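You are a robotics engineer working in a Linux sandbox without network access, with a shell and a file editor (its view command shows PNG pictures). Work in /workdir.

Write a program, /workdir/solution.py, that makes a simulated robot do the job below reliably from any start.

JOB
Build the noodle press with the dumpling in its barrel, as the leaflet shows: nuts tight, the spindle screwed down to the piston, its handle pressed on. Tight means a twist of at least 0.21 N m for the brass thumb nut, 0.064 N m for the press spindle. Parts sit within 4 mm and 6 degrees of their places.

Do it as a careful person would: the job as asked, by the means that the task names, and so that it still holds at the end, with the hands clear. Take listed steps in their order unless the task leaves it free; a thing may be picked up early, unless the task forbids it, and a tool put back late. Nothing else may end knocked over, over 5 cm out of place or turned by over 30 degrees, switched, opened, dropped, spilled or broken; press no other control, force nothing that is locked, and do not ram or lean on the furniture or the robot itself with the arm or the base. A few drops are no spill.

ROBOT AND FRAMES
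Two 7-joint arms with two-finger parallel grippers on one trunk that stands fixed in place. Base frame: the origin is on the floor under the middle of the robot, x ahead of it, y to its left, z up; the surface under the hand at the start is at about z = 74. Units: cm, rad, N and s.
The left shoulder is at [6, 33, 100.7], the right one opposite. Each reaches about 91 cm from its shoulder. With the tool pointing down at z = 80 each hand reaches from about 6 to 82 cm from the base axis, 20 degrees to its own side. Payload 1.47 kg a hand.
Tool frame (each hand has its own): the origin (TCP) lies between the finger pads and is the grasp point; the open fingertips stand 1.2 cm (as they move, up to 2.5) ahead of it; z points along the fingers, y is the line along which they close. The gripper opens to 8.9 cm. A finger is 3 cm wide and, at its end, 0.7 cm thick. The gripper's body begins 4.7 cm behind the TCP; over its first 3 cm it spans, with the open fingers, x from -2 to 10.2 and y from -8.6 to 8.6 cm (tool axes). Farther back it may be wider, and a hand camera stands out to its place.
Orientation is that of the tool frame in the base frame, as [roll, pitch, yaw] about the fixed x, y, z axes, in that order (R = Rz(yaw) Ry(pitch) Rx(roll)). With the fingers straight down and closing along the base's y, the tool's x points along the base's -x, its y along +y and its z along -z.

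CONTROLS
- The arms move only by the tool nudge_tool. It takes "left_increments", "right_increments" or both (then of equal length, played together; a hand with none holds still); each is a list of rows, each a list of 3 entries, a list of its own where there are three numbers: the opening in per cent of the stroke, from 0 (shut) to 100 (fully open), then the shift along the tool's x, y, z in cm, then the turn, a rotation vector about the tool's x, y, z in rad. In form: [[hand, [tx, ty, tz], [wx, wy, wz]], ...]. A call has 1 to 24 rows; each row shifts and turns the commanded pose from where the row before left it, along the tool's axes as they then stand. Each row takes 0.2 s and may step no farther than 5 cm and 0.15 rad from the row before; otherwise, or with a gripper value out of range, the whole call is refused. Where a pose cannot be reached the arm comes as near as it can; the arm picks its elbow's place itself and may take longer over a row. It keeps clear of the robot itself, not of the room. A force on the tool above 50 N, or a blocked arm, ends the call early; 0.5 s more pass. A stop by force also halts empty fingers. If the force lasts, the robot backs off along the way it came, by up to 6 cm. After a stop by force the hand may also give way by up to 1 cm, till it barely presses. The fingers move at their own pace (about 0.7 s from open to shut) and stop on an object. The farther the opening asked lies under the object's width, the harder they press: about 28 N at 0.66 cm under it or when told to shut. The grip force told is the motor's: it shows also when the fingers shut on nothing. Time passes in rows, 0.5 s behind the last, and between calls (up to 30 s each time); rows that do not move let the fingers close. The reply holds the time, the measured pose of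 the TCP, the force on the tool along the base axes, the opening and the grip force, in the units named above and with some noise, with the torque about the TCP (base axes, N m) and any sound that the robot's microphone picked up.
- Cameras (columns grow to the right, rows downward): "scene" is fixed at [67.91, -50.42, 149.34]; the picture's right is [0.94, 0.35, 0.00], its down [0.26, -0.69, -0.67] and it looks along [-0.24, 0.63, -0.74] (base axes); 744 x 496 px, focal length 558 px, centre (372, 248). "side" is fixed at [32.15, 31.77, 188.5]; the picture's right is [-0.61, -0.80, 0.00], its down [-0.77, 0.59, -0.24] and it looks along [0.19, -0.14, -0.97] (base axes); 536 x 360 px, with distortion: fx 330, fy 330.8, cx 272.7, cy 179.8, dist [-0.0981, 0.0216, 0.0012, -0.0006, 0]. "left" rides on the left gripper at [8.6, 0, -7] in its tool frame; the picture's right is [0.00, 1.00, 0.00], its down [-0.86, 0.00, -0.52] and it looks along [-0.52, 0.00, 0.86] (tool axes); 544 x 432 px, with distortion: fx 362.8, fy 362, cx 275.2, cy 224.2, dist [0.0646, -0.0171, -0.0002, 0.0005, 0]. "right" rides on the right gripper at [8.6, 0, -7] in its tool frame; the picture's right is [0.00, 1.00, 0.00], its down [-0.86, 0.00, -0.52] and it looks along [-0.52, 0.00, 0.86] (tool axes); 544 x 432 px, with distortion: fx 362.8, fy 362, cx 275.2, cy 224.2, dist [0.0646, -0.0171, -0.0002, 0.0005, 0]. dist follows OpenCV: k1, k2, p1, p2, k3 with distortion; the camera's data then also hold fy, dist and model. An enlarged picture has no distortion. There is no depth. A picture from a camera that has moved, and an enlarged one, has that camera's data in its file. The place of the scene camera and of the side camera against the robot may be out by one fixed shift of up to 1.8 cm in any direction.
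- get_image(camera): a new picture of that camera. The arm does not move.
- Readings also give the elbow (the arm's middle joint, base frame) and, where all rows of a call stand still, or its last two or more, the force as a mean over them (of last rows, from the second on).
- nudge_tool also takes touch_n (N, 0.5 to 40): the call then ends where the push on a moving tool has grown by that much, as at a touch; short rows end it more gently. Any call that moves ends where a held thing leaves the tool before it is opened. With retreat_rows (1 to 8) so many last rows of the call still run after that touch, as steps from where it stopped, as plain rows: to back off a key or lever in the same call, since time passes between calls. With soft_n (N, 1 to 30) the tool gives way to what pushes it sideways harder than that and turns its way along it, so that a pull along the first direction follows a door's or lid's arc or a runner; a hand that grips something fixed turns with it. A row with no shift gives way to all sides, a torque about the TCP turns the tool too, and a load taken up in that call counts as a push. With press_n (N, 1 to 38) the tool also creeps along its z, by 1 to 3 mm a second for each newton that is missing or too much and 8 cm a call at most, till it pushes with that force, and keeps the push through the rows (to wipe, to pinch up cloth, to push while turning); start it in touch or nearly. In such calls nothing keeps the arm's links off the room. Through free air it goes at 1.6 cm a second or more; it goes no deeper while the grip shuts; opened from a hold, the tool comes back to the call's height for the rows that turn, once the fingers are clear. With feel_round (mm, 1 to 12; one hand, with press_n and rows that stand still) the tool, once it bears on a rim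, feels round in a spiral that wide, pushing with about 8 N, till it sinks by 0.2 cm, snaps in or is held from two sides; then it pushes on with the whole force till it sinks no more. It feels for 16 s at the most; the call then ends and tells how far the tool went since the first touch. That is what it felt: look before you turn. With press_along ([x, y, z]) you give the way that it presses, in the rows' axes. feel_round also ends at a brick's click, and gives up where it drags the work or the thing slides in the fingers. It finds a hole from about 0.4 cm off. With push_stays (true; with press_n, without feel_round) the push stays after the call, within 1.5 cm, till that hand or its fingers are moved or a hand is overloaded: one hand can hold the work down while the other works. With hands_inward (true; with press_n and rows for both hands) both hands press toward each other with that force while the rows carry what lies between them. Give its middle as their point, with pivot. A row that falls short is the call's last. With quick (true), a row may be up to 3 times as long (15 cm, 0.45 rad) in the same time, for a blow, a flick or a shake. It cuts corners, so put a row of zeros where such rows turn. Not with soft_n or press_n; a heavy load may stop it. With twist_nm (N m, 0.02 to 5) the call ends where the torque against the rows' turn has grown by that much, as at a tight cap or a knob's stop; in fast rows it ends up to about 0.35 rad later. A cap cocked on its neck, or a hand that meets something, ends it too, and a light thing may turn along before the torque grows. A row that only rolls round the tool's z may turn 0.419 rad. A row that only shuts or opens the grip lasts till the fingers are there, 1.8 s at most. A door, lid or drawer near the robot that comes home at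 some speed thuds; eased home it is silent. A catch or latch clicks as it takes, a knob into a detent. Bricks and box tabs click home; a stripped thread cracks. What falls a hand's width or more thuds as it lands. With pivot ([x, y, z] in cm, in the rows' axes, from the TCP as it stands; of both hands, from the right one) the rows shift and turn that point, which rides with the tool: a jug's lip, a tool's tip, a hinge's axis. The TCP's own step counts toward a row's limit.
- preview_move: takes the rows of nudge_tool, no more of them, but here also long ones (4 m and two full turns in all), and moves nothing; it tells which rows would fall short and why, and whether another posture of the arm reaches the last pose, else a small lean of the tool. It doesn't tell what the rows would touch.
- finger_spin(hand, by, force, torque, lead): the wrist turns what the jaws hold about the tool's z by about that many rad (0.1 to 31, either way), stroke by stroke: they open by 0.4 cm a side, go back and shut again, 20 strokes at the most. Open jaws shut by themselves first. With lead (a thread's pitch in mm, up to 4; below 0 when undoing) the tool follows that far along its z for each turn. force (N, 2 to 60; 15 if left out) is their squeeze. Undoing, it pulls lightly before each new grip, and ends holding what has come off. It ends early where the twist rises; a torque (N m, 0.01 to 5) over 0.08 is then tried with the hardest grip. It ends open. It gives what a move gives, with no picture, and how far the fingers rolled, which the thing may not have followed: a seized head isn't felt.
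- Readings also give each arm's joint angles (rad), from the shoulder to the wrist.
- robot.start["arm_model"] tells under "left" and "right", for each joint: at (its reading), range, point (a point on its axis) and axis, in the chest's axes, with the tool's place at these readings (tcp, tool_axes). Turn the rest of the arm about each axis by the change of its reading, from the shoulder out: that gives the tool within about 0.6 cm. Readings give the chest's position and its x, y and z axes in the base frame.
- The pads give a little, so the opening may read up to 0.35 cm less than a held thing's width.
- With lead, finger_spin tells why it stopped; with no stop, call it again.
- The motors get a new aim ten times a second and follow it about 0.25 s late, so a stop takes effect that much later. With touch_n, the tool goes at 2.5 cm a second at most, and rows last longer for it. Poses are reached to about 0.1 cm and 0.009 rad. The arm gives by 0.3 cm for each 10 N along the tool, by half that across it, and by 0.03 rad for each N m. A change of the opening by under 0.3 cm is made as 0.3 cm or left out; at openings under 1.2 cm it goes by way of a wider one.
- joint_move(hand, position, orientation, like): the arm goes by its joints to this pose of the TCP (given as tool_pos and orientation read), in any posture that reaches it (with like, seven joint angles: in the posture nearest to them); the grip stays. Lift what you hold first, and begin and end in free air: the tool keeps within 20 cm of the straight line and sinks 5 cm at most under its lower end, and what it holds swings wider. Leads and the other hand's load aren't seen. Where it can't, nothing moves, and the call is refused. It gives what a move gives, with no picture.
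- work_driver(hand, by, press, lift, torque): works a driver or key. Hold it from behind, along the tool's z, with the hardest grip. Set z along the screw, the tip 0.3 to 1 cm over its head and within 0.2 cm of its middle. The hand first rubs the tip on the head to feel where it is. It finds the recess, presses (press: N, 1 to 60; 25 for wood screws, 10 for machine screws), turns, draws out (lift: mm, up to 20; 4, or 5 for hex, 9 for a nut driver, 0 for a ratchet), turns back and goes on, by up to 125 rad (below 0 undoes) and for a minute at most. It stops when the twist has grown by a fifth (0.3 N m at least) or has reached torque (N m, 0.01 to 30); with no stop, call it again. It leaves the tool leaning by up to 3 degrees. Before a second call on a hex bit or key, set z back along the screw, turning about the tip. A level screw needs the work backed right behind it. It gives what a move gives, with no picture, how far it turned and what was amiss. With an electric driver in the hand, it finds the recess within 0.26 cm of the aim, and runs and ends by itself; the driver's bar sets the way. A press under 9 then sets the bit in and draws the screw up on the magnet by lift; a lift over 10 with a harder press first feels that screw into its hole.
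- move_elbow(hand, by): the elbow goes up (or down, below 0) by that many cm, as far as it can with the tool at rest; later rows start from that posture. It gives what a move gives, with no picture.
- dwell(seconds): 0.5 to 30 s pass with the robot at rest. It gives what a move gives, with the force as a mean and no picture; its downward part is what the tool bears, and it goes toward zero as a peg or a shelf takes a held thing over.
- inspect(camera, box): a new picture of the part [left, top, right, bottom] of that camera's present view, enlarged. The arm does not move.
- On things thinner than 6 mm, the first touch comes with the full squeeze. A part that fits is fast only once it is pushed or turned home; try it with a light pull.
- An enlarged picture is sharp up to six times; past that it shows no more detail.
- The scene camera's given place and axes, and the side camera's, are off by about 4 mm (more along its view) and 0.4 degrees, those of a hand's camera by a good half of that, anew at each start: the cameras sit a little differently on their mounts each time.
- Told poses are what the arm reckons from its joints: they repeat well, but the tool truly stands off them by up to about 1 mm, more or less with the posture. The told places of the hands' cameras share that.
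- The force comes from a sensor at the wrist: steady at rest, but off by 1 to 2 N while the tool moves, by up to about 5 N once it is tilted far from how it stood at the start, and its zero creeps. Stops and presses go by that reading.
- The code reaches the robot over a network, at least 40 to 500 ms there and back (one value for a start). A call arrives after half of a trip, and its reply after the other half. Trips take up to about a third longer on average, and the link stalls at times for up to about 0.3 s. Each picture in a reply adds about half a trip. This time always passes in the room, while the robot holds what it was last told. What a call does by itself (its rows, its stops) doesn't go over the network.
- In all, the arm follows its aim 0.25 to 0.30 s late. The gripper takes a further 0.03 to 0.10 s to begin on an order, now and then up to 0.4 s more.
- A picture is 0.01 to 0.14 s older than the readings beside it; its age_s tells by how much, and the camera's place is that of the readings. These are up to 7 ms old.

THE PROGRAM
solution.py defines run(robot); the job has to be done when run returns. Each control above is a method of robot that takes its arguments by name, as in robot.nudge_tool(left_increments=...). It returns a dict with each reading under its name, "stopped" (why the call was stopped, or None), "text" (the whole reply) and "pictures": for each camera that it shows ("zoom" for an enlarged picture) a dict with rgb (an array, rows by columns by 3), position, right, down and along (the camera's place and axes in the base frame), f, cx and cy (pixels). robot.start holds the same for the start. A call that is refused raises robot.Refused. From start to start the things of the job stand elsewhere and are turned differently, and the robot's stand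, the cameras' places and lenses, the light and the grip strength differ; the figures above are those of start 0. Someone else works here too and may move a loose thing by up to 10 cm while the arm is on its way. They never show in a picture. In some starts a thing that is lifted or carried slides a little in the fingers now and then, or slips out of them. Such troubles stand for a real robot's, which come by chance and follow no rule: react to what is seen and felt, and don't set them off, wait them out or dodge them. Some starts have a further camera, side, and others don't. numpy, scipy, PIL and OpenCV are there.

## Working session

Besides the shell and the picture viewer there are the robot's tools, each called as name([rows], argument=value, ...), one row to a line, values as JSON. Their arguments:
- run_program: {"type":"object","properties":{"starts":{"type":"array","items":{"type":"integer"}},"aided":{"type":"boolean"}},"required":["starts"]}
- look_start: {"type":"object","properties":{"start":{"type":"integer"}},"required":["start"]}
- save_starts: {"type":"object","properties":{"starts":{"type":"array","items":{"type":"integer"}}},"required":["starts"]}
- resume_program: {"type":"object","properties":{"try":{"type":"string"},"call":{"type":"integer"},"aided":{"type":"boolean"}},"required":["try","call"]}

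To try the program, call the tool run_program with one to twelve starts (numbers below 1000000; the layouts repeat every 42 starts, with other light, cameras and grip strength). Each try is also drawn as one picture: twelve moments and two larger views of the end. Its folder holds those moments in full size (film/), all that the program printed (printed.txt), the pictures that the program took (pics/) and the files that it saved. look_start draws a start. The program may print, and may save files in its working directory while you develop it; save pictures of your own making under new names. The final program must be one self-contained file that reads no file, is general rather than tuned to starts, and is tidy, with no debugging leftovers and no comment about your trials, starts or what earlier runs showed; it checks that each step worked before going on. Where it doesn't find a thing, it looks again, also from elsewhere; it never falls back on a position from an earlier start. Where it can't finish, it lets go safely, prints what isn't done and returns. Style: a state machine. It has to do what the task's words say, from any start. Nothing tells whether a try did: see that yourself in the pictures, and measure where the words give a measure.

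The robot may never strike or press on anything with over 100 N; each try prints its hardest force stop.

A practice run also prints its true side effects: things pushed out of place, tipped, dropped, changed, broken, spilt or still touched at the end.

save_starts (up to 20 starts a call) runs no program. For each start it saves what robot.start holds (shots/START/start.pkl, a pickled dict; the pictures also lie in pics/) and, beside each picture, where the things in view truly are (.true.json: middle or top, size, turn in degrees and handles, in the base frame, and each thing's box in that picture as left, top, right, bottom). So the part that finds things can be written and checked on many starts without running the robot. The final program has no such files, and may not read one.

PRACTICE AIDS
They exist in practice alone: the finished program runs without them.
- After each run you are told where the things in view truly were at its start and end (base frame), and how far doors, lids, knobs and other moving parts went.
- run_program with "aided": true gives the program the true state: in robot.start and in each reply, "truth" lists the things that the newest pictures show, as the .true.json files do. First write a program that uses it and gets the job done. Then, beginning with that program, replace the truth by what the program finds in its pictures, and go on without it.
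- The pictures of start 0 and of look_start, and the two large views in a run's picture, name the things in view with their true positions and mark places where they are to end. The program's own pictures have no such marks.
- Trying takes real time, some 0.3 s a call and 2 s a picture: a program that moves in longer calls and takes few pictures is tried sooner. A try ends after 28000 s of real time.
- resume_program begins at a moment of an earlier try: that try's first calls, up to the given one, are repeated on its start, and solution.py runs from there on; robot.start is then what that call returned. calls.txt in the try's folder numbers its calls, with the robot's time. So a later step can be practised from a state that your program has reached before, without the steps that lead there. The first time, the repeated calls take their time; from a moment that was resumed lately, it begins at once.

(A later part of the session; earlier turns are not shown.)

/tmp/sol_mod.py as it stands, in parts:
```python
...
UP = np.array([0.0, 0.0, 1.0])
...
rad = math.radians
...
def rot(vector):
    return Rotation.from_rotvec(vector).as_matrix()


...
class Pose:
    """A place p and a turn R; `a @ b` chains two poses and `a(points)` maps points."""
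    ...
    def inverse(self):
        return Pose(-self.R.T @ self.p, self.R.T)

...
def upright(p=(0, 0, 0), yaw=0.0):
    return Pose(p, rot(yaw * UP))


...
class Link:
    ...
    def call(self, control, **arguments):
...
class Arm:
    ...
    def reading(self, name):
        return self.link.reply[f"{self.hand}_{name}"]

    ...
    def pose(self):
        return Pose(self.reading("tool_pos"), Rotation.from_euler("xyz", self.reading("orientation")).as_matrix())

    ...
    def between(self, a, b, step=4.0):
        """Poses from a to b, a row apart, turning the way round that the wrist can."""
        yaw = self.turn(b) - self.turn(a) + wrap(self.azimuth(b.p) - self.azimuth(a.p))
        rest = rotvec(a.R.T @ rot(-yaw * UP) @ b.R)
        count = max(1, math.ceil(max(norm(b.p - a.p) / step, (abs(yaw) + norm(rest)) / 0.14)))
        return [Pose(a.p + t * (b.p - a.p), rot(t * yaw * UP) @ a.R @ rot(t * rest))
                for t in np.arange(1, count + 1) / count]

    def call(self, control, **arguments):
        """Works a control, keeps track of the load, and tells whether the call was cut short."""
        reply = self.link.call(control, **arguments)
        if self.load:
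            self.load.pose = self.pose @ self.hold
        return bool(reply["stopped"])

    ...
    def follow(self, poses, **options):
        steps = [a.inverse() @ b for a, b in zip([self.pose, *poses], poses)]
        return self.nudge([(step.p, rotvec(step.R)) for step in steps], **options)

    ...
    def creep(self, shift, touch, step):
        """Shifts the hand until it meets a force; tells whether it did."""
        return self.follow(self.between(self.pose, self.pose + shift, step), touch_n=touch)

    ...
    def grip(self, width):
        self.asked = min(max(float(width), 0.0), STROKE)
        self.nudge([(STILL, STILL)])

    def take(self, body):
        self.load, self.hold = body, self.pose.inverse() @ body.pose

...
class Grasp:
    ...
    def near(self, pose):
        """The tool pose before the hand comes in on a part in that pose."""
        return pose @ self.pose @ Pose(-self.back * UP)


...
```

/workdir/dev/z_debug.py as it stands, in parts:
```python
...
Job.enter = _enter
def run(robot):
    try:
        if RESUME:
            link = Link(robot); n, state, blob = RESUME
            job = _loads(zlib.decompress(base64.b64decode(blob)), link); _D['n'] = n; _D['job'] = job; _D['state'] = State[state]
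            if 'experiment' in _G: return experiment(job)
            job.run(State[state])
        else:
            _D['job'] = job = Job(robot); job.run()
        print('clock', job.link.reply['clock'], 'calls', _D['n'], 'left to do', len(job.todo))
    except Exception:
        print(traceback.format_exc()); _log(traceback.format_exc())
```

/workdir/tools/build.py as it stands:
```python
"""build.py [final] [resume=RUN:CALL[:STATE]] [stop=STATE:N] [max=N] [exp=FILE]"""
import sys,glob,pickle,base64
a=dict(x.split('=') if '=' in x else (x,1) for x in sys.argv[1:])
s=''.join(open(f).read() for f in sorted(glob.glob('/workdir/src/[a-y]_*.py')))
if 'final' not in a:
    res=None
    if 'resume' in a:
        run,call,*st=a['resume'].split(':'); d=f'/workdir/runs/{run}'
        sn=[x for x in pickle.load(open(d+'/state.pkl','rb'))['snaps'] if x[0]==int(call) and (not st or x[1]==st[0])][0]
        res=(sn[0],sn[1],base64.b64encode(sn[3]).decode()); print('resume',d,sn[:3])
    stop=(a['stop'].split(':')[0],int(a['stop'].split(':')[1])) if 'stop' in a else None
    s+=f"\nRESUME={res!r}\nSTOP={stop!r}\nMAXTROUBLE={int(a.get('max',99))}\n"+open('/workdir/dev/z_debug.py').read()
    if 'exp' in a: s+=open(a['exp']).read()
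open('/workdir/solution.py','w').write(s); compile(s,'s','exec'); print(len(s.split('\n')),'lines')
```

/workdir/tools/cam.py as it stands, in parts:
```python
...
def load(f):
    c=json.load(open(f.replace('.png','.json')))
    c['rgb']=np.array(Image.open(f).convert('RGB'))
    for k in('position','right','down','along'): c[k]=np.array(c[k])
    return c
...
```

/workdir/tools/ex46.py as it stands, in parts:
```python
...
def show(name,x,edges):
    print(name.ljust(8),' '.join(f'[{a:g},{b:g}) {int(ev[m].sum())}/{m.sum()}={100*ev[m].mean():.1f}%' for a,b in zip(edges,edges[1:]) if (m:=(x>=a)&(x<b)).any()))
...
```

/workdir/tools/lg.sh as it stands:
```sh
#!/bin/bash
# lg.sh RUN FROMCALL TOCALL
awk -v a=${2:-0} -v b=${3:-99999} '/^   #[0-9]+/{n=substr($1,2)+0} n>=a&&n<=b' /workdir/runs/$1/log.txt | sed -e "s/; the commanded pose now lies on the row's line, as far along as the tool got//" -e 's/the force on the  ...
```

```bash
cd /workdir; bash tools/lg.sh 057_start139 108 230 | grep -vE "jump|track leg d\[0\. 0\. 0\.\]" | cut -c1-170 | awk '!/nudge 3 |nudge 4 |nudge 2 /' | head -120
```

```text
 track leg d[-0.03 0.04 0.] r[0. 0. 0.] -> [53.35 34.65 75.4] yaw 0.0 like 0.63
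GRASP leg call 108 t 261 
 #109 [266.2] L nudge 19 {touch_n: 7} p[53.38 34.61 91.67] f[0. -0.3 0.] t[0.05 0. 0.] w5.44 g0.1 q[0.25 2.11 -0.01] 
 #110 [267.8] L nudge 1 p[53.38 34.61 91.69] f[0.3 -0.2 0.] t[0.04 0.03 -0.01] w0.8 g28.2 q[0.25 2.11 -0.01] 
 #111 [269.7] L nudge 5 p[53.36 34.64 95.18] f[0.2 0.1 -2.] t[-0.01 0.04 0.] w0.8 g27.8 q[0.25 2.05 -0.02] 
ALIGN leg call 111 t 270 
 #112 [272.1] L nudge 7 p[51.41 32.12 99.01] f[0.7 0.2 -1.9] t[-0.01 0.1 0.] w0.8 g28.0 q[0.27 2.05 0.5] 
 track leg d[0.04 0.06 -0.] r[0.11 -0.46 -0.] -> [51.38 32.15 82.72] yaw 28.0 like 0.58
 track foot+ d[0. 0. 0.] r[0. 0. 0.] -> [54.77 25.76 74.] yaw -1.8 like 0.00
FIND_PRESS leg call 113 t 272 
 #114 [276.6] L nudge 12 p[45.33 27.08 110.39] f[0.8 0.4 -1.4] t[-0.01 0.2 -0.02] w0.76 g27.7 q[0.13 2.59 -0.14] 
 #116 [281.1] L nudge 14 p[61.03 33.58 110.45] f[-0.1 0.1 -1.8] t[-0.04 0.01 -0.01] w0.76 g27.5 q[0.53 1.47 1.03] 
 #118 [286.3] L nudge 18 p[58.44 16.47 110.42] f[0.3 0.4 -1.9] t[-0.04 0.05 -0.01] w0.76 g27.7 q[0.52 1.48 -0.9] 
 track foot+ d[3.34 3.46 -0.] r[0. 0. 13.1] -> [58.11 29.22 74.] yaw 11.3 like 0.63
 track foot+ d[0. -0. -0.] r[0. 0. 0.01] -> [58.11 29.22 74.] yaw 11.3 like 0.65
 track foot+ d[-0. -0. -0.] r[0. 0. 0.] -> [58.11 29.22 74.] yaw 11.3 like 0.65
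TROUBLE the press has been moved
RECOVER leg call 119 t 286 
ALIGN leg call 119 t 286 
 #120 [294.3] L nudge 17 p[53.39 34.69 98.99] f[0.3 -0.1 -1.9] t[0.02 0.04 0.] w0.76 g28.1 q[0.3 1.97 0.69] 
 track leg d[-0.35 -0.33 0.01] r[-0.77 0.79 0.] -> [53.02 34.43 82.71] yaw 41.1 like 0.64
 track foot+ d[0.02 0. -0.] r[0. 0. -0.16] -> [58.13 29.22 74.] yaw 11.1 like 0.74
 #122 [299.0] L nudge 14 {touch_n: 7} p[53.79 34.8 94.5] f[0. 0.1 -1.9] t[0. -0.01 0.] w0.76 g28.1 q[0.29 2.05 0.7] 
 track leg d[0.05 0.15 0.] r[0.12 -0.1 -0.01] -> [53.47 34.69 78.22] yaw 41.0 like 0.57
 track foot+ d[-0.03 0.03 -0.] r[0. 0. 0.01] -> [58.1 29.25 74.] yaw 11.1 like 0.73
SEAT leg call 123 t 299 
 #125 [304.4] L nudge 15 {touch_n: 5} p[53.72 34.78 93.36] f[0.4 0.2 -0.2] t[0.02 -0.04 0.01] w0.76 g28.6 q[0.29 2.07 0.7] stopped in row 10 : TOUCH
 #127 [309.4] L nudge 15 {touch_n: 5} p[53.57 34.95 93.36] f[0.1 -0.1 0.1] t[0.02 0. 0.] w0.76 g27.6 q[0.29 2.08 0.71] stopped in row 11 : TOUCH
 #129 [314.4] L nudge 15 {touch_n: 5} p[53.76 34.63 93.38] f[0. 0. -0.2] t[0.05 -0.02 0.01] w0.76 g27.9 q[0.28 2.07 0.7] stopped in row 12 : TOUCH
 #131 [319.2] L nudge 15 {touch_n: 5} p[53.55 34.75 93.37] f[0.4 0.2 0.] t[0.06 0. 0.01] w0.76 g27.9 q[0.28 2.08 0.7] stopped in row 10 : TOUCH
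 #133 [324.3] L nudge 15 {touch_n: 5} p[53.82 34.85 93.36] f[0.4 0.4 0.5] t[0.05 0.02 0.] w0.76 g27.9 q[0.28 2.07 0.71] stopped in row 11 : TOUCH
 #135 [329.2] L nudge 15 {touch_n: 5} p[53.63 34.66 93.36] f[0.2 0.3 -0.4] t[0.02 0.03 -0.01] w0.76 g27.8 q[0.28 2.08 0.7] stopped in row 10 : TOUCH
 #137 [334.2] L nudge 15 {touch_n: 5} p[53.69 34.95 93.35] f[0.2 0.2 0.1] t[0.04 0.03 -0.01] w0.76 g27.7 q[0.27 2.07 0.7] stopped in row 11 : TOUCH
 #139 [338.9] L nudge 16 {touch_n: 5} p[53.69 34.74 93.35] f[0.4 0.1 0.2] t[0.03 0.04 0.] w0.76 g27.5 q[0.27 2.06 0.64] stopped in row 10 : TOUCH
 #141 [344.3] L nudge 16 {touch_n: 5} p[53.64 34.83 93.36] f[0.2 0.1 -0.1] t[0.07 -0.03 -0.01] w0.76 g27.4 q[0.26 2.08 0.77] stopped in row 12 : TOUCH
 #143 [349.5] L nudge 15 {touch_n: 5} p[53.77 34.75 93.36] f[0.1 0.1 -0.1] t[0.01 0.01 0.] w0.76 g28.0 q[0.26 2.07 0.56] stopped in row 11 : TOUCH
 #145 [354.6] L nudge 15 {touch_n: 5} p[53.63 34.85 93.36] f[0.3 0.1 -0.2] t[0.04 0.02 0.01] w0.76 g27.4 q[0.25 2.07 0.83] stopped in row 10 : TOUCH
 #146 [356.9] L nudge 5 {touch_n: 7} p[53.64 34.73 93.95] f[0.1 0. -1.9] t[0.01 0. 0.] w0.76 g28.0 q[0.25 2.07 0.5] 
 #147 [360.0] L nudge 15 {touch_n: 5} p[53.7 34.73 93.36] f[0.2 0.1 0.] t[0.02 0. 0.] w0.76 g27.9 q[0.25 2.07 0.5] stopped in row 11 : TOUCH
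 #148 [362.4] L nudge 6 {touch_n: 7} p[53.57 34.83 93.94] f[0.2 0.3 -1.7] t[-0.03 0.01 0.] w0.76 g27.9 q[0.23 2.06 0.91] 
 #149 [365.6] L nudge 15 {touch_n: 5} p[53.62 34.88 93.35] f[0.3 0.2 0.] t[-0.01 0.04 0.] w0.76 g27.4 q[0.23 2.07 0.91] stopped in row 11 : TOUCH
 #150 [368.1] L nudge 6 {touch_n: 7} p[53.65 34.66 93.94] f[0.2 0.2 -1.8] t[-0.02 0.01 0.] w0.76 g28.0 q[0.24 2.06 0.42] 
 #151 [371.1] L nudge 15 {touch_n: 5} p[53.71 34.72 93.35] f[0.3 0.2 0.] t[0.01 0.01 0.] w0.76 g28.0 q[0.24 2.07 0.42] stopped in row 11 : TOUCH
 #152 [373.9] L nudge 7 {touch_n: 7} p[53.58 34.81 93.94] f[0.2 0. -1.5] t[0.01 0.01 0.] w0.76 g27.4 q[0.22 2.07 0.98] 
 #153 [376.9] L nudge 15 {touch_n: 5} p[53.61 34.8 93.36] f[0.4 0.3 -0.1] t[0.01 0.04 0.] w0.76 g27.3 q[0.22 2.08 0.98] stopped in row 11 : TOUCH
 #154 [379.6] L nudge 7 {touch_n: 7} p[53.61 34.7 94.] f[0.4 0.7 -1.3] t[-0.1 0.04 0.] w0.76 g28.1 q[0.22 2.07 0.35] 
 #155 [383.0] L nudge 16 {touch_n: 5} p[53.74 34.71 93.35] f[0.4 0.4 -0.1] t[-0.02 0.01 0.] w0.76 g28.2 q[0.22 2.07 0.36] stopped in row 12 : TOUCH
 #156 [385.7] L nudge 7 {touch_n: 7} p[53.53 34.89 93.98] f[0. -0.1 -1.6] t[0.04 -0.02 0.] w0.76 g27.8 q[0.2 2.07 1.04] 
 #157 [388.8] L nudge 15 {touch_n: 5} p[53.59 34.85 93.37] f[0.2 0.3 0.1] t[-0.01 0.01 0.] w0.76 g27.7 q[0.2 2.08 1.04] stopped in row 11 : TOUCH
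 #158 [391.6] L nudge 8 {touch_n: 7} p[53.63 34.64 93.93] f[0.2 0.4 -1.7] t[-0.05 0.02 0.] w0.76 g27.8 q[0.2 2.07 0.28] 
 #159 [394.7] L nudge 15 {touch_n: 5} p[53.72 34.69 93.33] f[0.6 0.6 -0.1] t[0. -0.03 0.] w0.76 g27.6 q[0.2 2.07 0.28] stopped in row 11 : TOUCH
 #160 [397.7] L nudge 9 {touch_n: 7} p[53.49 34.87 93.96] f[0. 0.1 -1.7] t[0.01 -0.02 0.] w0.76 g28.1 q[0.17 2.06 1.12] 
 #161 [400.8] L nudge 15 {touch_n: 5} p[53.54 34.87 93.35] f[0.3 0.3 -0.3] t[-0.02 0.03 0.] w0.76 g27.4 q[0.17 2.07 1.12] stopped in row 11 : TOUCH
 #162 [403.8] L nudge 9 {touch_n: 7} p[53.66 34.65 93.9] f[0.2 0.1 -1.6] t[0. 0.01 0.] w0.76 g27.8 q[0.18 2.06 0.21] 
 #163 [407.1] L nudge 15 {touch_n: 5} p[53.75 34.67 93.33] f[0.4 0.3 -0.1] t[0.01 -0.01 0.] w0.76 g27.6 q[0.18 2.07 0.21] stopped in row 12 : TOUCH
 #164 [410.4] L nudge 10 {touch_n: 7} p[53.46 34.92 93.93] f[0.3 0.3 -1.9] t[-0.02 0.03 0.] w0.76 g27.9 q[0.15 2.07 1.18] 
 #165 [413.4] L nudge 15 {touch_n: 5} p[53.53 34.93 93.36] f[0.2 0.3 -0.3] t[-0.04 0.06 0.] w0.76 g27.8 q[0.15 2.08 1.18] stopped in row 11 : TOUCH
 #166 [416.7] L nudge 10 {touch_n: 7} p[53.6 34.61 93.93] f[0.2 0.5 -1.7] t[-0.06 0.01 0.] w0.76 g27.8 q[0.17 2.07 0.15] 
 #167 [419.8] L nudge 15 {touch_n: 5} p[53.78 34.68 93.34] f[0.5 0.6 -0.1] t[-0.02 -0.06 -0.01] w0.76 g27.7 q[0.16 2.07 0.15] stopped in row 11 : TOUCH
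 #168 [423.0] L nudge 10 {touch_n: 7} p[53.42 34.88 93.94] f[-0.2 0.1 -1.8] t[0.01 -0.04 0.] w0.76 g28.4 q[0.13 2.07 1.25] 
 #169 [426.3] L nudge 15 {touch_n: 5} p[53.5 34.88 93.35] f[0.1 0.2 -0.2] t[-0.03 0. 0.] w0.76 g27.9 q[0.13 2.08 1.25] stopped in row 11 : TOUCH
 #170 [429.8] L nudge 11 {touch_n: 7} p[53.6 34.63 93.91] f[0. 0.5 -2.] t[-0.07 -0.01 0.01] w0.76 g27.8 q[0.15 2.06 0.07] 
 #171 [432.9] L nudge 15 {touch_n: 5} p[53.72 34.62 93.31] f[0.4 0.5 0.1] t[-0.01 -0.08 0.] w0.76 g27.9 q[0.15 2.07 0.07] stopped in row 11 : TOUCH
 #172 [436.5] L nudge 12 {touch_n: 7} p[53.39 34.96 94.01] f[-0.2 0.5 -1.9] t[-0.04 -0.04 0.] w0.76 g27.9 q[0.11 2.07 1.32] 
 #173 [439.6] L nudge 16 {touch_n: 5} p[53.51 34.96 93.34] f[0.3 0.5 -0.7] t[-0.07 0.01 0.01] w0.76 g27.6 q[0.11 2.08 1.31] stopped in row 11 : TOUCH
 #174 [443.3] L nudge 12 {touch_n: 7} p[53.63 34.58 93.96] f[0. 0.6 -1.6] t[-0.07 -0.02 0.] w0.76 g27.9 q[0.13 2.07 0.] 
 #175 [446.4] L nudge 15 {touch_n: 5} p[53.72 34.6 93.33] f[0.1 0.7 0.3] t[-0.05 -0.06 0.] w0.76 g27.9 q[0.13 2.07 0.01] stopped in row 11 : TOUCH
 #176 [450.1] L nudge 12 {touch_n: 7} p[53.43 34.95 93.99] f[-0.1 0.5 -1.7] t[-0.04 -0.04 0.01] w0.76 g27.5 q[0.09 2.07 1.39] 
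 #177 [453.3] L nudge 16 {touch_n: 5} p[53.46 34.94 93.31] f[-0.1 0.5 0.2] t[-0.06 -0.02 0.] w0.76 g28.4 q[0.09 2.08 1.38] stopped in row 12 : TOUCH
 #178 [457.2] L nudge 13 {touch_n: 7} p[53.71 34.53 93.95] f[-0.1 0.6 -1.5] t[-0.09 -0.04 0.01] w0.76 g28.1 q[0.11 2.06 -0.07] 
 #179 [460.4] L nudge 15 {touch_n: 5} p[53.75 34.52 93.31] f[0.3 0.5 0.] t[-0.06 -0.07 0.] w0.76 g28.0 q[0.11 2.07 -0.06] stopped in row 12 : TOUCH
 #180 [464.2] L nudge 13 {touch_n: 7} p[53.39 35.06 94.01] f[0.1 0.5 -1.8] t[-0.04 0.01 0.01] w0.76 g28.1 q[0.07 2.08 1.45] 
 #181 [467.2] L nudge 16 {touch_n: 5} p[53.48 35.06 93.31] f[0.1 0.5 0.4] t[-0.06 -0.02 0.01] w0.76 g27.9 q[0.07 2.08 1.45] stopped in row 11 : TOUCH
TROUBLE it does not go in
RECOVER leg call 181 t 467 
 #182 [469.2] L nudge 5 p[53.39 35.03 96.97] f[0. 0.5 -1.6] t[-0.04 -0.01 0.] w0.76 g28.2 q[0.07 2.02 1.45] 
GAUGE leg call 182 t 469 
 #183 [471.7] L nudge 8 p[51.12 32.68 96.78] f[0.3 0.4 -1.8] t[-0.03 0.02 0.01] w0.76 g27.9 q[0.08 2.1 0.72] 
 #184 [477.5] L nudge 24 {touch_n: 5} p[51.1 32.72 93.88] f[0. 0.3 -1.4] t[-0.02 -0.02 0.01] w0.76 g27.6 q[0.08 2.15 0.73] 
 #185 [483.3] L nudge 24 {touch_n: 5} p[51.14 32.72 91.51] f[0.1 0.5 0.2] t[-0.01 -0.04 0.01] w0.76 g28.3 q[0.08 2.19 0.73] stopped in row 24 : TOUCH
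ALIGN leg call 186 t 485 
 track leg d[-0.79 -0.54 0.] r[-0.18 0.46 -0.] -> [52.6 34.15 82.72] yaw 40.8 like 0.31
 track foot+ d[0.01 -0.03 -0.] r[0. 0. 0.04] -> [58.11 29.22 74.] yaw 11.2 like 0.74
 #189 [490.9] L nudge 14 {touch_n: 7} p[54.2 35.23 94.19] f[0.2 0.6 -1.3] t[-0.06 0. 0.01] w0.76 g27.7 q[0.05 2.04 0.68] 
 track leg d[0.21 0.12 -0.01] r[0.29 -0.29 0.01] -> [53.65 34.82 78.07] yaw 41.3 like 0.45
SEAT leg call 190 t 491 
 #192 [496.0] L nudge 15 {touch_n: 5} p[54.04 35.07 93.32] f[0.6 0.7 0.2] t[-0.06 0.03 0.01] w0.76 g27.6 q[0.05 2.06 0.68] stopped in row 10 : TOUCH
 #194 [500.7] L nudge 15 {touch_n: 5} p[53.81 35.18 93.29] f[0.4 0.5 0.] t[-0.05 0. 0.01] w0.76 g28.0 q[0.04 2.07 0.68] stopped in row 10 : TOUCH
 #196 [505.5] L nudge 15 {touch_n: 5} p[54.03 34.94 93.29] f[0.2 0.7 -0.1] t[-0.04 -0.03 0.01] w0.76 g28.0 q[0.05 2.05 0.67] stopped in row 10 : TOUCH
 #198 [510.2] L nudge 15 {touch_n: 5} p[53.81 35.07 93.27] f[0.4 0.8 0.] t[-0.04 0.03 0.01] w0.76 g28.1 q[0.04 2.07 0.68] stopped in row 10 : TOUCH
 #200 [515.1] L nudge 16 {touch_n: 5} p[54.09 35.04 93.26] f[0.4 0.8 0.] t[-0.03 0.03 0.01] w0.76 g27.9 q[0.04 2.06 0.68] stopped in row 10 : TOUCH
 #202 [520.0] L nudge 15 {touch_n: 5} p[53.9 34.95 93.28] f[0.1 0.5 0.1] t[-0.04 0.03 0.01] w0.76 g28.1 q[0.04 2.06 0.68] stopped in row 11 : TOUCH
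 #204 [524.8] L nudge 15 {touch_n: 5} p[53.97 35.2 93.27] f[0.2 1.1 0.1] t[-0.04 0. 0.01] w0.76 g27.6 q[0.04 2.06 0.67] stopped in row 10 : TOUCH
 #206 [529.9] L nudge 16 {touch_n: 5} p[54.02 35. 93.25] f[0.3 0.7 0.2] t[-0.08 0.04 0.01] w0.76 g27.8 q[0.04 2.05 0.61] stopped in row 11 : TOUCH
 #208 [534.7] L nudge 16 {touch_n: 5} p[53.85 35.08 93.25] f[0.2 0.7 0.4] t[-0.06 0. 0.] w0.76 g27.9 q[0.04 2.07 0.74] stopped in row 11 : TOUCH
 #210 [539.8] L nudge 15 {touch_n: 5} p[54.09 35.02 93.24] f[0.5 0.4 -0.1] t[0.03 0.01 0.] w0.76 g27.8 q[0.04 2.06 0.55] stopped in row 10 : TOUCH
 #212 [545.1] L nudge 16 {touch_n: 5} p[53.82 35.13 93.25] f[0.6 0.7 0.3] t[-0.04 0.08 0.] w0.76 g28.2 q[0.04 2.07 0.81] stopped in row 12 : TOUCH
 #213 [547.3] L nudge 5 {touch_n: 7} p[53.98 34.89 93.79] f[0.4 0.2 -1.7] t[-0.01 0.03 0.] w0.76 g28.2 q[0.04 2.05 0.48] 
 #214 [550.3] L nudge 15 {touch_n: 5} p[54.09 34.98 93.23] f[0.8 0.7 -0.3] t[-0.02 0.05 0.01] w0.76 g28.0 q[0.04 2.06 0.48] stopped in row 11 : TOUCH
 #215 [552.5] L nudge 5 {touch_n: 7} p[53.74 35.13 93.74] f[0.2 0.5 -1.9] t[-0.04 0. 0.01] w0.76 g27.4 q[0.03 2.06 0.87] 
 #216 [556.5] L nudge 15 {touch_n: 5} p[53.74 35.11 92.31] f[0.1 0.4 -1.7] t[-0.08 0.02 0.01] w0.76 g28.5 q[0.03 2.08 0.89] 
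 #217 [559.7] L nudge 15 {touch_n: 4} p[53.8 35.09 91.54] f[0.3 0.6 -0.1] t[-0.03 -0.04 0.01] w0.76 g28.2 q[0.03 2.1 0.89] stopped in row 12 : TOUCH
 #218 [561.8] L nudge 6 p[53.79 35.11 91.54] f[0.3 0.9 2.2] t[0. -0.01 0.] w0.76 g28.3 q[0.03 2.09 0.93] 
 gap -0.07
RELEASE leg call 218 t 562 
 #219 [565.2] L nudge 6 p[53.73 35.15 100.03] f[0.3 0.2 -0.6] t[-0.02 0.04 0.01] w5.44 g0.1 q[0.02 1.94 0.93] 
CHECK leg call 219 t 565 
 #221 [568.3] L nudge 8 p[53.64 31.34 109.67] f[0.1 0.5 -0.5] t[-0.03 -0.04 -0.01] w5.44 g0.1 q[0.17 2.1 1.06] 
 track foot+ d[0.01 -0.02 -0.] r[0. 0. -0.07] -> [58.12 29.2 74.] yaw 11.1 like 0.62
 #223 [572.3] L nudge 8 p[60.2 43.4 110.88] f[0.4 0.3 -0.4] t[-0.03 0.05 0.01] w5.44 g0.0 q[-0.04 1.26 0.71] 
 #225 [576.8] L nudge 15 p[60.8 26.4 111.07] f[0.3 0.5 -0.3] t[-0.05 0.03 0.01] w5.44 g0.1 q[0.24 1.25 -0.68] 
TROUBLE it is not in its place
RECOVER leg call 226 t 577 
SEARCH leg call 226 t 577 
 #227 [579.2] L nudge 1 p[60.8 26.43 111.07] f[0.5 0.7 -0.1] t[-0.08 0.05 0.01] w8.84 g0.0 q[0.24 1.25 -0.68] 
 #228 [584.0] L nudge 19 p[55.77 42.1 105.09] f[0.4 0.5 0.1] t[-0.06 0.05 0.01] w8.84 g0.0 q[0.02 1.79 1.19] 
 #230 [589.5] L nudge 20 p[56.24 27.25 105.15] f[-0.1 0.4 -0.1] t[-0.03 -0.02 0.01] w8.84 g0.0 q[0.06 1.79 -1.19] 
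```

```bash
cd /workdir; cat >> tools/ex46.py <<'EOF'
XX=X
for run in (33,34,45):
  for v in range(4):
    X=XX[(XX[:,0]==run)&(XX[:,1]==v)]; ev=X[:,2]; show(f'{run} v{v}',X[:,8],[-9,-1,0,1,2,9])
print('quiet releases: yaw before -> after')
X=XX[XX[:,2]==0]
for y in range(-2,4): print(y,[int(((X[:,8]==y)&(X[:,12]==z)).sum()) for z in range(-3,4)])
EOF
python3 tools/ex46.py | tail -20; python3 - <<'EOF'
import re,glob
# final yaw of legs against foot in whole runs
EOF
cat runs/052_start102/printed.txt | head; bash tools/lg.sh 052_start102 70 100 | cut -c1-200 | grep -A14 RELEASE
```

```text
start    [0,1) 2/42=4.8% [1,2) 1/42=2.4% [2,3) 1/4=25.0% [3,4) 1/42=2.4% [5,6) 3/42=7.1% [6,7) 3/39=7.7% [7,8) 10/211=4.7% [8,9) 1/42=2.4% [9,10) 3/42=7.1% [10,11) 11/224=4.9% [11,12) 1/42=2.4% [13,14) 2/42=4.8% [16,17) 1/7=14.3% [17,18) 7/134=5.2% [18,19) 6/182=3.3% [19,20) 1/8=12.5% [20,21) 11/182=6.0% [21,22) 3/85=3.5% [22,23) 2/48=4.2% [23,24) 6/157=3.8% [24,25) 5/71=7.0% [26,27) 11/115=9.6% [27,28) 4/87=4.6% [33,34) 5/78=6.4%
33 v0    [-9,-1) 0/1=0.0% [-1,0) 1/35=2.9% [0,1) 7/55=12.7% [1,2) 1/25=4.0% [2,9) 2/5=40.0%
33 v1    [-9,-1) 0/9=0.0% [-1,0) 1/35=2.9% [0,1) 0/44=0.0% [1,2) 1/30=3.3% [2,9) 0/3=0.0%
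33 v2    [-9,-1) 0/5=0.0% [-1,0) 1/21=4.8% [0,1) 6/49=12.2% [1,2) 3/31=9.7% [2,9) 0/5=0.0%
33 v3    [-9,-1) 0/3=0.0% [-1,0) 0/23=0.0% [0,1) 1/46=2.2% [1,2) 2/34=5.9% [2,9) 0/4=0.0%
34 v0    [-9,-1) 0/15=0.0% [-1,0) 2/46=4.3% [0,1) 3/84=3.6% [1,2) 4/48=8.3% [2,9) 0/17=0.0%
34 v1    [-9,-1) 1/20=5.0% [-1,0) 1/48=2.1% [0,1) 3/69=4.3% [1,2) 3/47=6.4% [2,9) 1/18=5.6%
34 v2    [-9,-1) 1/24=4.2% [-1,0) 3/38=7.9% [0,1) 6/78=7.7% [1,2) 4/45=8.9% [2,9) 1/17=5.9%
34 v3    [-9,-1) 0/7=0.0% [-1,0) 2/46=4.3% [0,1) 3/97=3.1% [1,2) 5/46=10.9% [2,9) 1/4=25.0%
45 v0    [-9,-1) 0/1=0.0% [-1,0) 0/50=0.0% [0,1) 4/121=3.3% [1,2) 0/5=0.0%
45 v1    [-9,-1) 0/1=0.0% [-1,0) 1/71=1.4% [0,1) 4/99=4.0% [1,2) 1/2=50.0%
45 v2    [0,1) 0/1=0.0% [1,2) 2/29=6.9% [2,9) 9/141=6.4%
45 v3    [-9,-1) 0/3=0.0% [-1,0) 0/9=0.0% [0,1) 5/38=13.2% [1,2) 2/74=2.7% [2,9) 3/46=6.5%
quiet releases: yaw before -> after
-2 [0, 36, 31, 17, 3, 0, 0]
-1 [0, 0, 281, 129, 0, 0, 0]
0 [0, 0, 6, 720, 13, 0, 0]
1 [0, 0, 2, 105, 281, 0, 0]
2 [0, 1, 4, 18, 78, 128, 0]
3 [0, 0, 0, 1, 0, 6, 7]
  (call 87, CHECK)
leg: it is not in its place
  (call 137, GRASP)
leg: it is not in the fingers
  (call 192, REACH)
leg: it is not where it was
  (call 240, SEARCH)
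leg: it is nowhere to be seen
  (call 290, SEARCH)
leg: it is nowhere to be seen
RELEASE leg call 83 t 204 
 #84 [207.2] L nudge 6 p[55.33 21.97 99.58] f[0.2 -0.8 -1.1] t[0.19 -0.02 0.05] w5.52 g0.1 q[0.07 1.95 1.77] 
CHECK leg call 84 t 207 
 #86 [209.5] L nudge 5 p[59.17 21.32 109.61] f[0.4 -1.3 -0.8] t[0.23 0.02 0.06] w5.52 g0.1 q[0.06 1.45 1.74] 
 track foot+ d[-0.23 0.72 -0.] r[0. 0. 4.86] -> [60.96 20.7 74.] yaw 4.8 like 0.52
 jump foot [-0.23 0.72 -0.] in CHECK (call 87)
 track leg d[0.32 0.35 -0.15] r[3.24 -4. -0.01] -> [57.17 26.96 75.35] yaw 124.8 like 0.44
TROUBLE it is not in its place
RECOVER leg call 87 t 210 
SEARCH leg call 87 t 210 
 #88 [212.5] L nudge 1 p[59.15 21.33 109.57] f[0.2 -1.2 -1.] t[0.22 0. 0.05] w8.87 g0.1 q[0.06 1.45 1.74] 
 #89 [214.5] L nudge 6 p[60.48 33.59 105.13] f[0. 0. -0.4] t[0.02 -0.01 0.] w8.87 g0.0 q[-0.05 1.62 1.19] 
 #91 [219.7] L nudge 20 p[58.55 18.98 105.24] f[0.2 0.3 0.4] t[-0.04 0.04 0.] w8.87 g0.0 q[0.14 1.63 -1.18] 
 #93 [223.7] L nudge 14 p[53.75 26.98 104.08] f[0.8 -0.2 -0.4] t[0.03 0.06 0.01] w8.87 g0.0 q[0.21 2.37 -0.09] 
 track leg d[0.65 -0.29 1.19] r[-1. -3.83 -0.01] -> [57.22 26.4 76.59] yaw -0.0 like 0.36
```

```bash
cd /workdir; cat > tools/ex47.py <<'EOF'
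import json,glob,sys,numpy as np
from collections import Counter
C=Counter()
for run in ('033','034','045'):
  for f in sorted(glob.glob(f'/workdir/runs/{run}_*/exp.txt')):
    for l in open(f):
        r=json.loads(l); S=[s for s in r['S'] if s and len(s)>3]
        if len(S)<2: continue
        a=S[0]
        def ch(x,y,i): return np.abs(np.array(x[i][:2])-y[i][:2]).max()>0.15 or abs(x[i][3]-y[i][3])>1
        foot=[ch(x,y,1) for x,y in zip(S,S[1:])]; dish=[ch(x,y,2) for x,y in zip(S,S[1:])]
        C[run,r['v'],'n']+=1; C[run,r['v'],'foot']+=any(foot); C[run,r['v'],'any']+=any(foot) or any(dish)
        if run=='033' and (any(foot) or any(dish)): print(r['v'],[round(s[0]-a[0],1) for s in S[1:]],''.join('F' if p else 'd' if q else '.' for p,q in zip(foot,dish)),'leg end',S[-1][3][2],S[-1][3][4])
for run in ('033','034','045'): print(run,[(v,C[run,v,'n'],C[run,v,'foot'],C[run,v,'any']) for v in range(4)])
EOF
python3 tools/ex47.py | sort; grep -c . runs/045_start10/calls.txt; ls -la --time-style=full-iso runs/045_start10/solution.py runs/044_start27/solution.py runs/046*/solution.py
```

```text
0 [1.5, 3.3, 4.4] d.. leg end 85.4 0
0 [1.7, 3.5, 4.5] F.. leg end 85.4 0
0 [1.7, 3.5, 4.6] d.. leg end 85.4 0
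0 [1.7, 3.8, 5.2, 6.6] Fd.. leg end 85.4 0
0 [1.8, 3.6, 4.7, 5.8] FF.. leg end 85.4 0
0 [1.8, 3.7, 4.8] F.. leg end 85.4 0
0 [1.8, 3.8, 5.1] d.. leg end 85.4 0
0 [1.9, 4.1, 5.5] F.. leg end 85.4 0
0 [2.0, 3.8, 4.9] F.. leg end 85.4 0
0 [2.0, 3.9, 5.1, 6.2] FF.. leg end 85.4 0
0 [2.1, 3.9, 4.9] F.. leg end 85.4 0
0 [2.1, 3.9, 5.0, 6.1] FF.. leg end 85.4 0
0 [2.4, 4.3, 5.4, 6.6, 7.8] FF... leg end 85.4 0
0 [2.5, 4.4, 5.7] F.. leg end 85.4 0
033 [(0, 121, 11, 14), (1, 121, 2, 3), (2, 111, 11, 11), (3, 110, 3, 4)]
034 [(0, 210, 9, 10), (1, 202, 9, 14), (2, 202, 15, 18), (3, 200, 11, 12)]
045 [(0, 177, 4, 4), (1, 173, 6, 6), (2, 171, 10, 11), (3, 170, 9, 10)]
1 [1.0, 2.9, 4.0] d.. leg end 85.4 0
1 [1.1, 3.0, 4.1] FF. leg end 85.4 0
1 [1.5, 3.5, 4.9] Fd. leg end 85.4 0
2 [1.4, 3.2, 4.4] Fd. leg end 85.4 0
2 [1.6, 3.4, 4.5] F.. leg end 85.4 0
2 [1.7, 3.7, 4.9] F.. leg end 85.4 0
2 [1.8, 3.6, 4.7, 5.8] FF.. leg end 85.4 0
2 [1.8, 3.6, 4.7] F.. leg end 85.4 0
2 [1.9, 2.9, 4.1, 5.2, 6.4] .F... leg end 85.4 0
2 [1.9, 3.8, 5.0] F.. leg end 85.4 0
2 [2.1, 3.9, 5.0] Fd. leg end 85.4 0
2 [2.1, 4.9, 6.1, 7.3] FF.. leg end 85.4 0
2 [2.2, 4.3, 5.6] F.. leg end 85.4 0
2 [2.2, 4.3, 5.6] F.. leg end 85.4 0
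3 [1.5, 3.5, 5.4, 6.5] .F.. leg end 86.8 5
3 [1.6, 4.0, 5.9, 7.1] d... leg end 85.4 0
3 [1.8, 3.9, 5.7, 6.7] F... leg end 85.4 0
3 [2.0, 4.4, 6.4, 7.6] F... leg end 85.4 0
647
-rw-r--r-- 1 agent agent  87654 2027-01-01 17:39:28.745995998 +0000 runs/044_start27/solution.py
-rw-r--r-- 1 agent agent  89399 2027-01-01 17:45:30.558718670 +0000 runs/045_start10/solution.py
-rw-r--r-- 1 agent agent 100747 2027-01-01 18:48:55.907683793 +0000 runs/046_start21/solution.py
```

```bash
cd /workdir; cat > dev/x10.py <<'EOF'

def experiment(job):
    import json
    arm, step, link = job.arm, job.step, job.link
    rng = np.random.default_rng(int(link.reply['clock'] * 1000))
    out = open('exp.txt', 'w')
    def truth():
        T = link.reply.get('truth', [])
        f = [t for t in T if t['name'].endswith('foot')]
        if not f: return None
        f = f[0]; near = [t for t in T if t['name'].split()[-1] in ('dish', 'leg')]
        near.sort(key=lambda t: t['name'])
        return [round(link.reply['clock'], 1)] + [[*t['centre'], t['yaw'], t['tilt']] for t in [f] + near] + [arm.reading('ft_force') + arm.reading('ft_torque') + [arm.width, link.reply['stopped']]]
    def fpose(T): return upright([*T[1][:2], 74], rad(T[1][3]))
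    def moved(a, b): return a and b and (np.abs(np.array(a[1][:2]) - b[1][:2]).max() > 0.15 or abs(a[1][3] - b[1][3]) > 1)
    link.call('get_image', camera='scene'); T0 = truth()
    F0, seat0 = fpose(T0), arm.pose
    tip0 = tip = arm.load.pose.p.copy(); arm.load = None
    try:
      for k in range(75):
        v = k % 2; rec = dict(k=k, v=v, lean=job.plan.take.lean)
        if k:
            T = truth()
            if not T or len(T) < 7: link.call('get_image', camera='scene'); T = truth()
            if len(T) < 7 or max(t[4] for t in T[3:6]) > 3 or T[1][4] > 0: print('bad', T); break
            M = fpose(T) @ F0.inverse(); seat = M @ seat0; tip = M(tip0); near = seat @ Pose(-step.back * UP)
            arm.follow([*arm.between(arm.pose, near), *arm.between(near, seat, 2.5), seat, seat])
            arm.grip(0)
            if arm.width < 0.5: print('empty'); break
            seat = arm.pose
            d = np.r_[rng.normal(0, 0.04, 2), 0]; r = rng.normal(0, [0.005, 0.005, 0.02]); rec['d'], rec['r'] = d.round(2).tolist(), (r * 57.3).round(1).tolist()
            goal = Pose(tip + d, rot(r)) @ Pose(-tip) @ seat
            arm.follow([seat + 0.9 * UP, goal + 0.9 * UP, goal + 0.3 * UP]); rec['stop'] = arm.creep(-1.4 * UP, 10, 0.12)
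        S, tags = [truth()], 's'
        for again in range(3):
            arm.grip(1.25); S.append(truth()); tags += 'c'
            if v and moved(S[-2], S[-1]):
                arm.grip(0); S.append(truth()); tags += 'G'
                for _ in range(5):
                    link.call('dwell', seconds=0.5); S.append(truth()); tags += 'g'
                    if not moved(S[-2], S[-1]): break
            else: break
        for _ in range(6):
            link.call('dwell', seconds=0.5); S.append(truth()); tags += 'd'
            if not moved(S[-2], S[-1]): break
        arm.asked = 5.5
        arm.follow([arm.pose, arm.pose, *arm.between(arm.pose, arm.pose @ Pose(-step.back * UP), 2.5)]); S.append(truth()); tags += 'o'
        for _ in range(12):
            if not moved(S[-2], S[-1]): break
            link.call('dwell', seconds=0.5); S.append(truth()); tags += 'w'
        rec['S'], rec['tags'] = S, tags
        print(json.dumps(rec), file=out, flush=True)
    except Trouble as e: print(e)
    print('cycles', k, 'clock', link.reply['clock'])
EOF
python3 - <<'EOF'
s=open('/workdir/dev/z_debug.py').read()
print(s[s.index('def run(robot)'):])
EOF
grep -n "experiment" dev/z_debug.py; python3 tools/build.py stop=RELEASE:15 exp=dev/x10.py max=2
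```

```text
def run(robot):
    try:
        if RESUME:
            link = Link(robot); n, state, blob = RESUME
            job = _loads(zlib.decompress(base64.b64decode(blob)), link); _D['n'] = n; _D['job'] = job; _D['state'] = State[state]
            if 'experiment' in _G: return experiment(job)
            job.run(State[state])
        else:
            _D['job'] = job = Job(robot); job.run()
        print('clock', job.link.reply['clock'], 'calls', _D['n'], 'left to do', len(job.todo))
    except Exception:
        print(traceback.format_exc()); _log(traceback.format_exc())

69:    if STOP and state.name == STOP[0] and len(self.todo) <= STOP[1] and 'experiment' in _G: experiment(self); return State.END
94:            if 'experiment' in _G: return experiment(job)
2010 lines
```

```bash
cd /workdir; ls; ls runs 2>/dev/null | tail -20; wc -l src/*.py; cat dev/x10.py
```

```text
dev
pics
runs
shots
solution.py
src
start0
tools
v
055_start125
055_start126
055_start127
055_start128
055_start129
055_start130
055_start131
056_start124
057_start132
057_start133
057_start134
057_start135
057_start136
057_start137
057_start138
057_start139
057_start140
057_start141
057_start142
057_start143
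  204 src/a_geometry.py
  144 src/b_parts.py
  431 src/c_vision.py
  170 src/d_arm.py
  296 src/e_plan.py
  606 src/f_job.py
 1851 total

def experiment(job):
    import json
    arm, step, link = job.arm, job.step, job.link
    rng = np.random.default_rng(int(link.reply['clock'] * 1000))
    out = open('exp.txt', 'w')
    def truth():
        T = link.reply.get('truth', [])
        f = [t for t in T if t['name'].endswith('foot')]
        if not f: return None
        f = f[0]; near = [t for t in T if t['name'].split()[-1] in ('dish', 'leg')]
        near.sort(key=lambda t: t['name'])
        return [round(link.reply['clock'], 1)] + [[*t['centre'], t['yaw'], t['tilt']] for t in [f] + near] + [arm.reading('ft_force') + arm.reading('ft_torque') + [arm.width, link.reply['stopped']]]
    def fpose(T): return upright([*T[1][:2], 74], rad(T[1][3]))
    def moved(a, b): return a and b and (np.abs(np.array(a[1][:2]) - b[1][:2]).max() > 0.15 or abs(a[1][3] - b[1][3]) > 1)
    link.call('get_image', camera='scene'); T0 = truth()
    F0, seat0 = fpose(T0), arm.pose
    tip0 = tip = arm.load.pose.p.copy(); arm.load = None
    try:
      for k in range(75):
        v = k % 2; rec = dict(k=k, v=v, lean=job.plan.take.lean)
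        if k:
            T = truth()
            if not T or len(T) < 7: link.call('get_image', camera='scene'); T = truth()
            if len(T) < 7 or max(t[4] for t in T[3:6]) > 3 or T[1][4] > 0: print('bad', T); break
            M = fpose(T) @ F0.inverse(); seat = M @ seat0; tip = M(tip0); near = seat @ Pose(-step.back * UP)
            arm.follow([*arm.between(arm.pose, near), *arm.between(near, seat, 2.5), seat, seat])
            arm.grip(0)
            if arm.width < 0.5: print('empty'); break
            seat = arm.pose
            d = np.r_[rng.normal(0, 0.04, 2), 0]; r = rng.normal(0, [0.005, 0.005, 0.02]); rec['d'], rec['r'] = d.round(2).tolist(), (r * 57.3).round(1).tolist()
            goal = Pose(tip + d, rot(r)) @ Pose(-tip) @ seat
            arm.follow([seat + 0.9 * UP, goal + 0.9 * UP, goal + 0.3 * UP]); rec['stop'] = arm.creep(-1.4 * UP, 10, 0.12)
        S, tags = [truth()], 's'
        for again in range(3):
            arm.grip(1.25); S.append(truth()); tags += 'c'
            if v and moved(S[-2], S[-1]):
                arm.grip(0); S.append(truth()); tags += 'G'
                for _ in range(5):
                    link.call('dwell', seconds=0.5); S.append(truth()); tags += 'g'
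                    if not moved(S[-2], S[-1]): break
            else: break
        for _ in range(6):
            link.call('dwell', seconds=0.5); S.append(truth()); tags += 'd'
            if not moved(S[-2], S[-1]): break
        arm.asked = 5.5
        arm.follow([arm.pose, arm.pose, *arm.between(arm.pose, arm.pose @ Pose(-step.back * UP), 2.5)]); S.append(truth()); tags += 'o'
        for _ in range(12):
            if not moved(S[-2], S[-1]): break
            link.call('dwell', seconds=0.5); S.append(truth()); tags += 'w'
        rec['S'], rec['tags'] = S, tags
        print(json.dumps(rec), file=out, flush=True)
    except Trouble as e: print(e)
    print('cycles', k, 'clock', link.reply['clock'])
```

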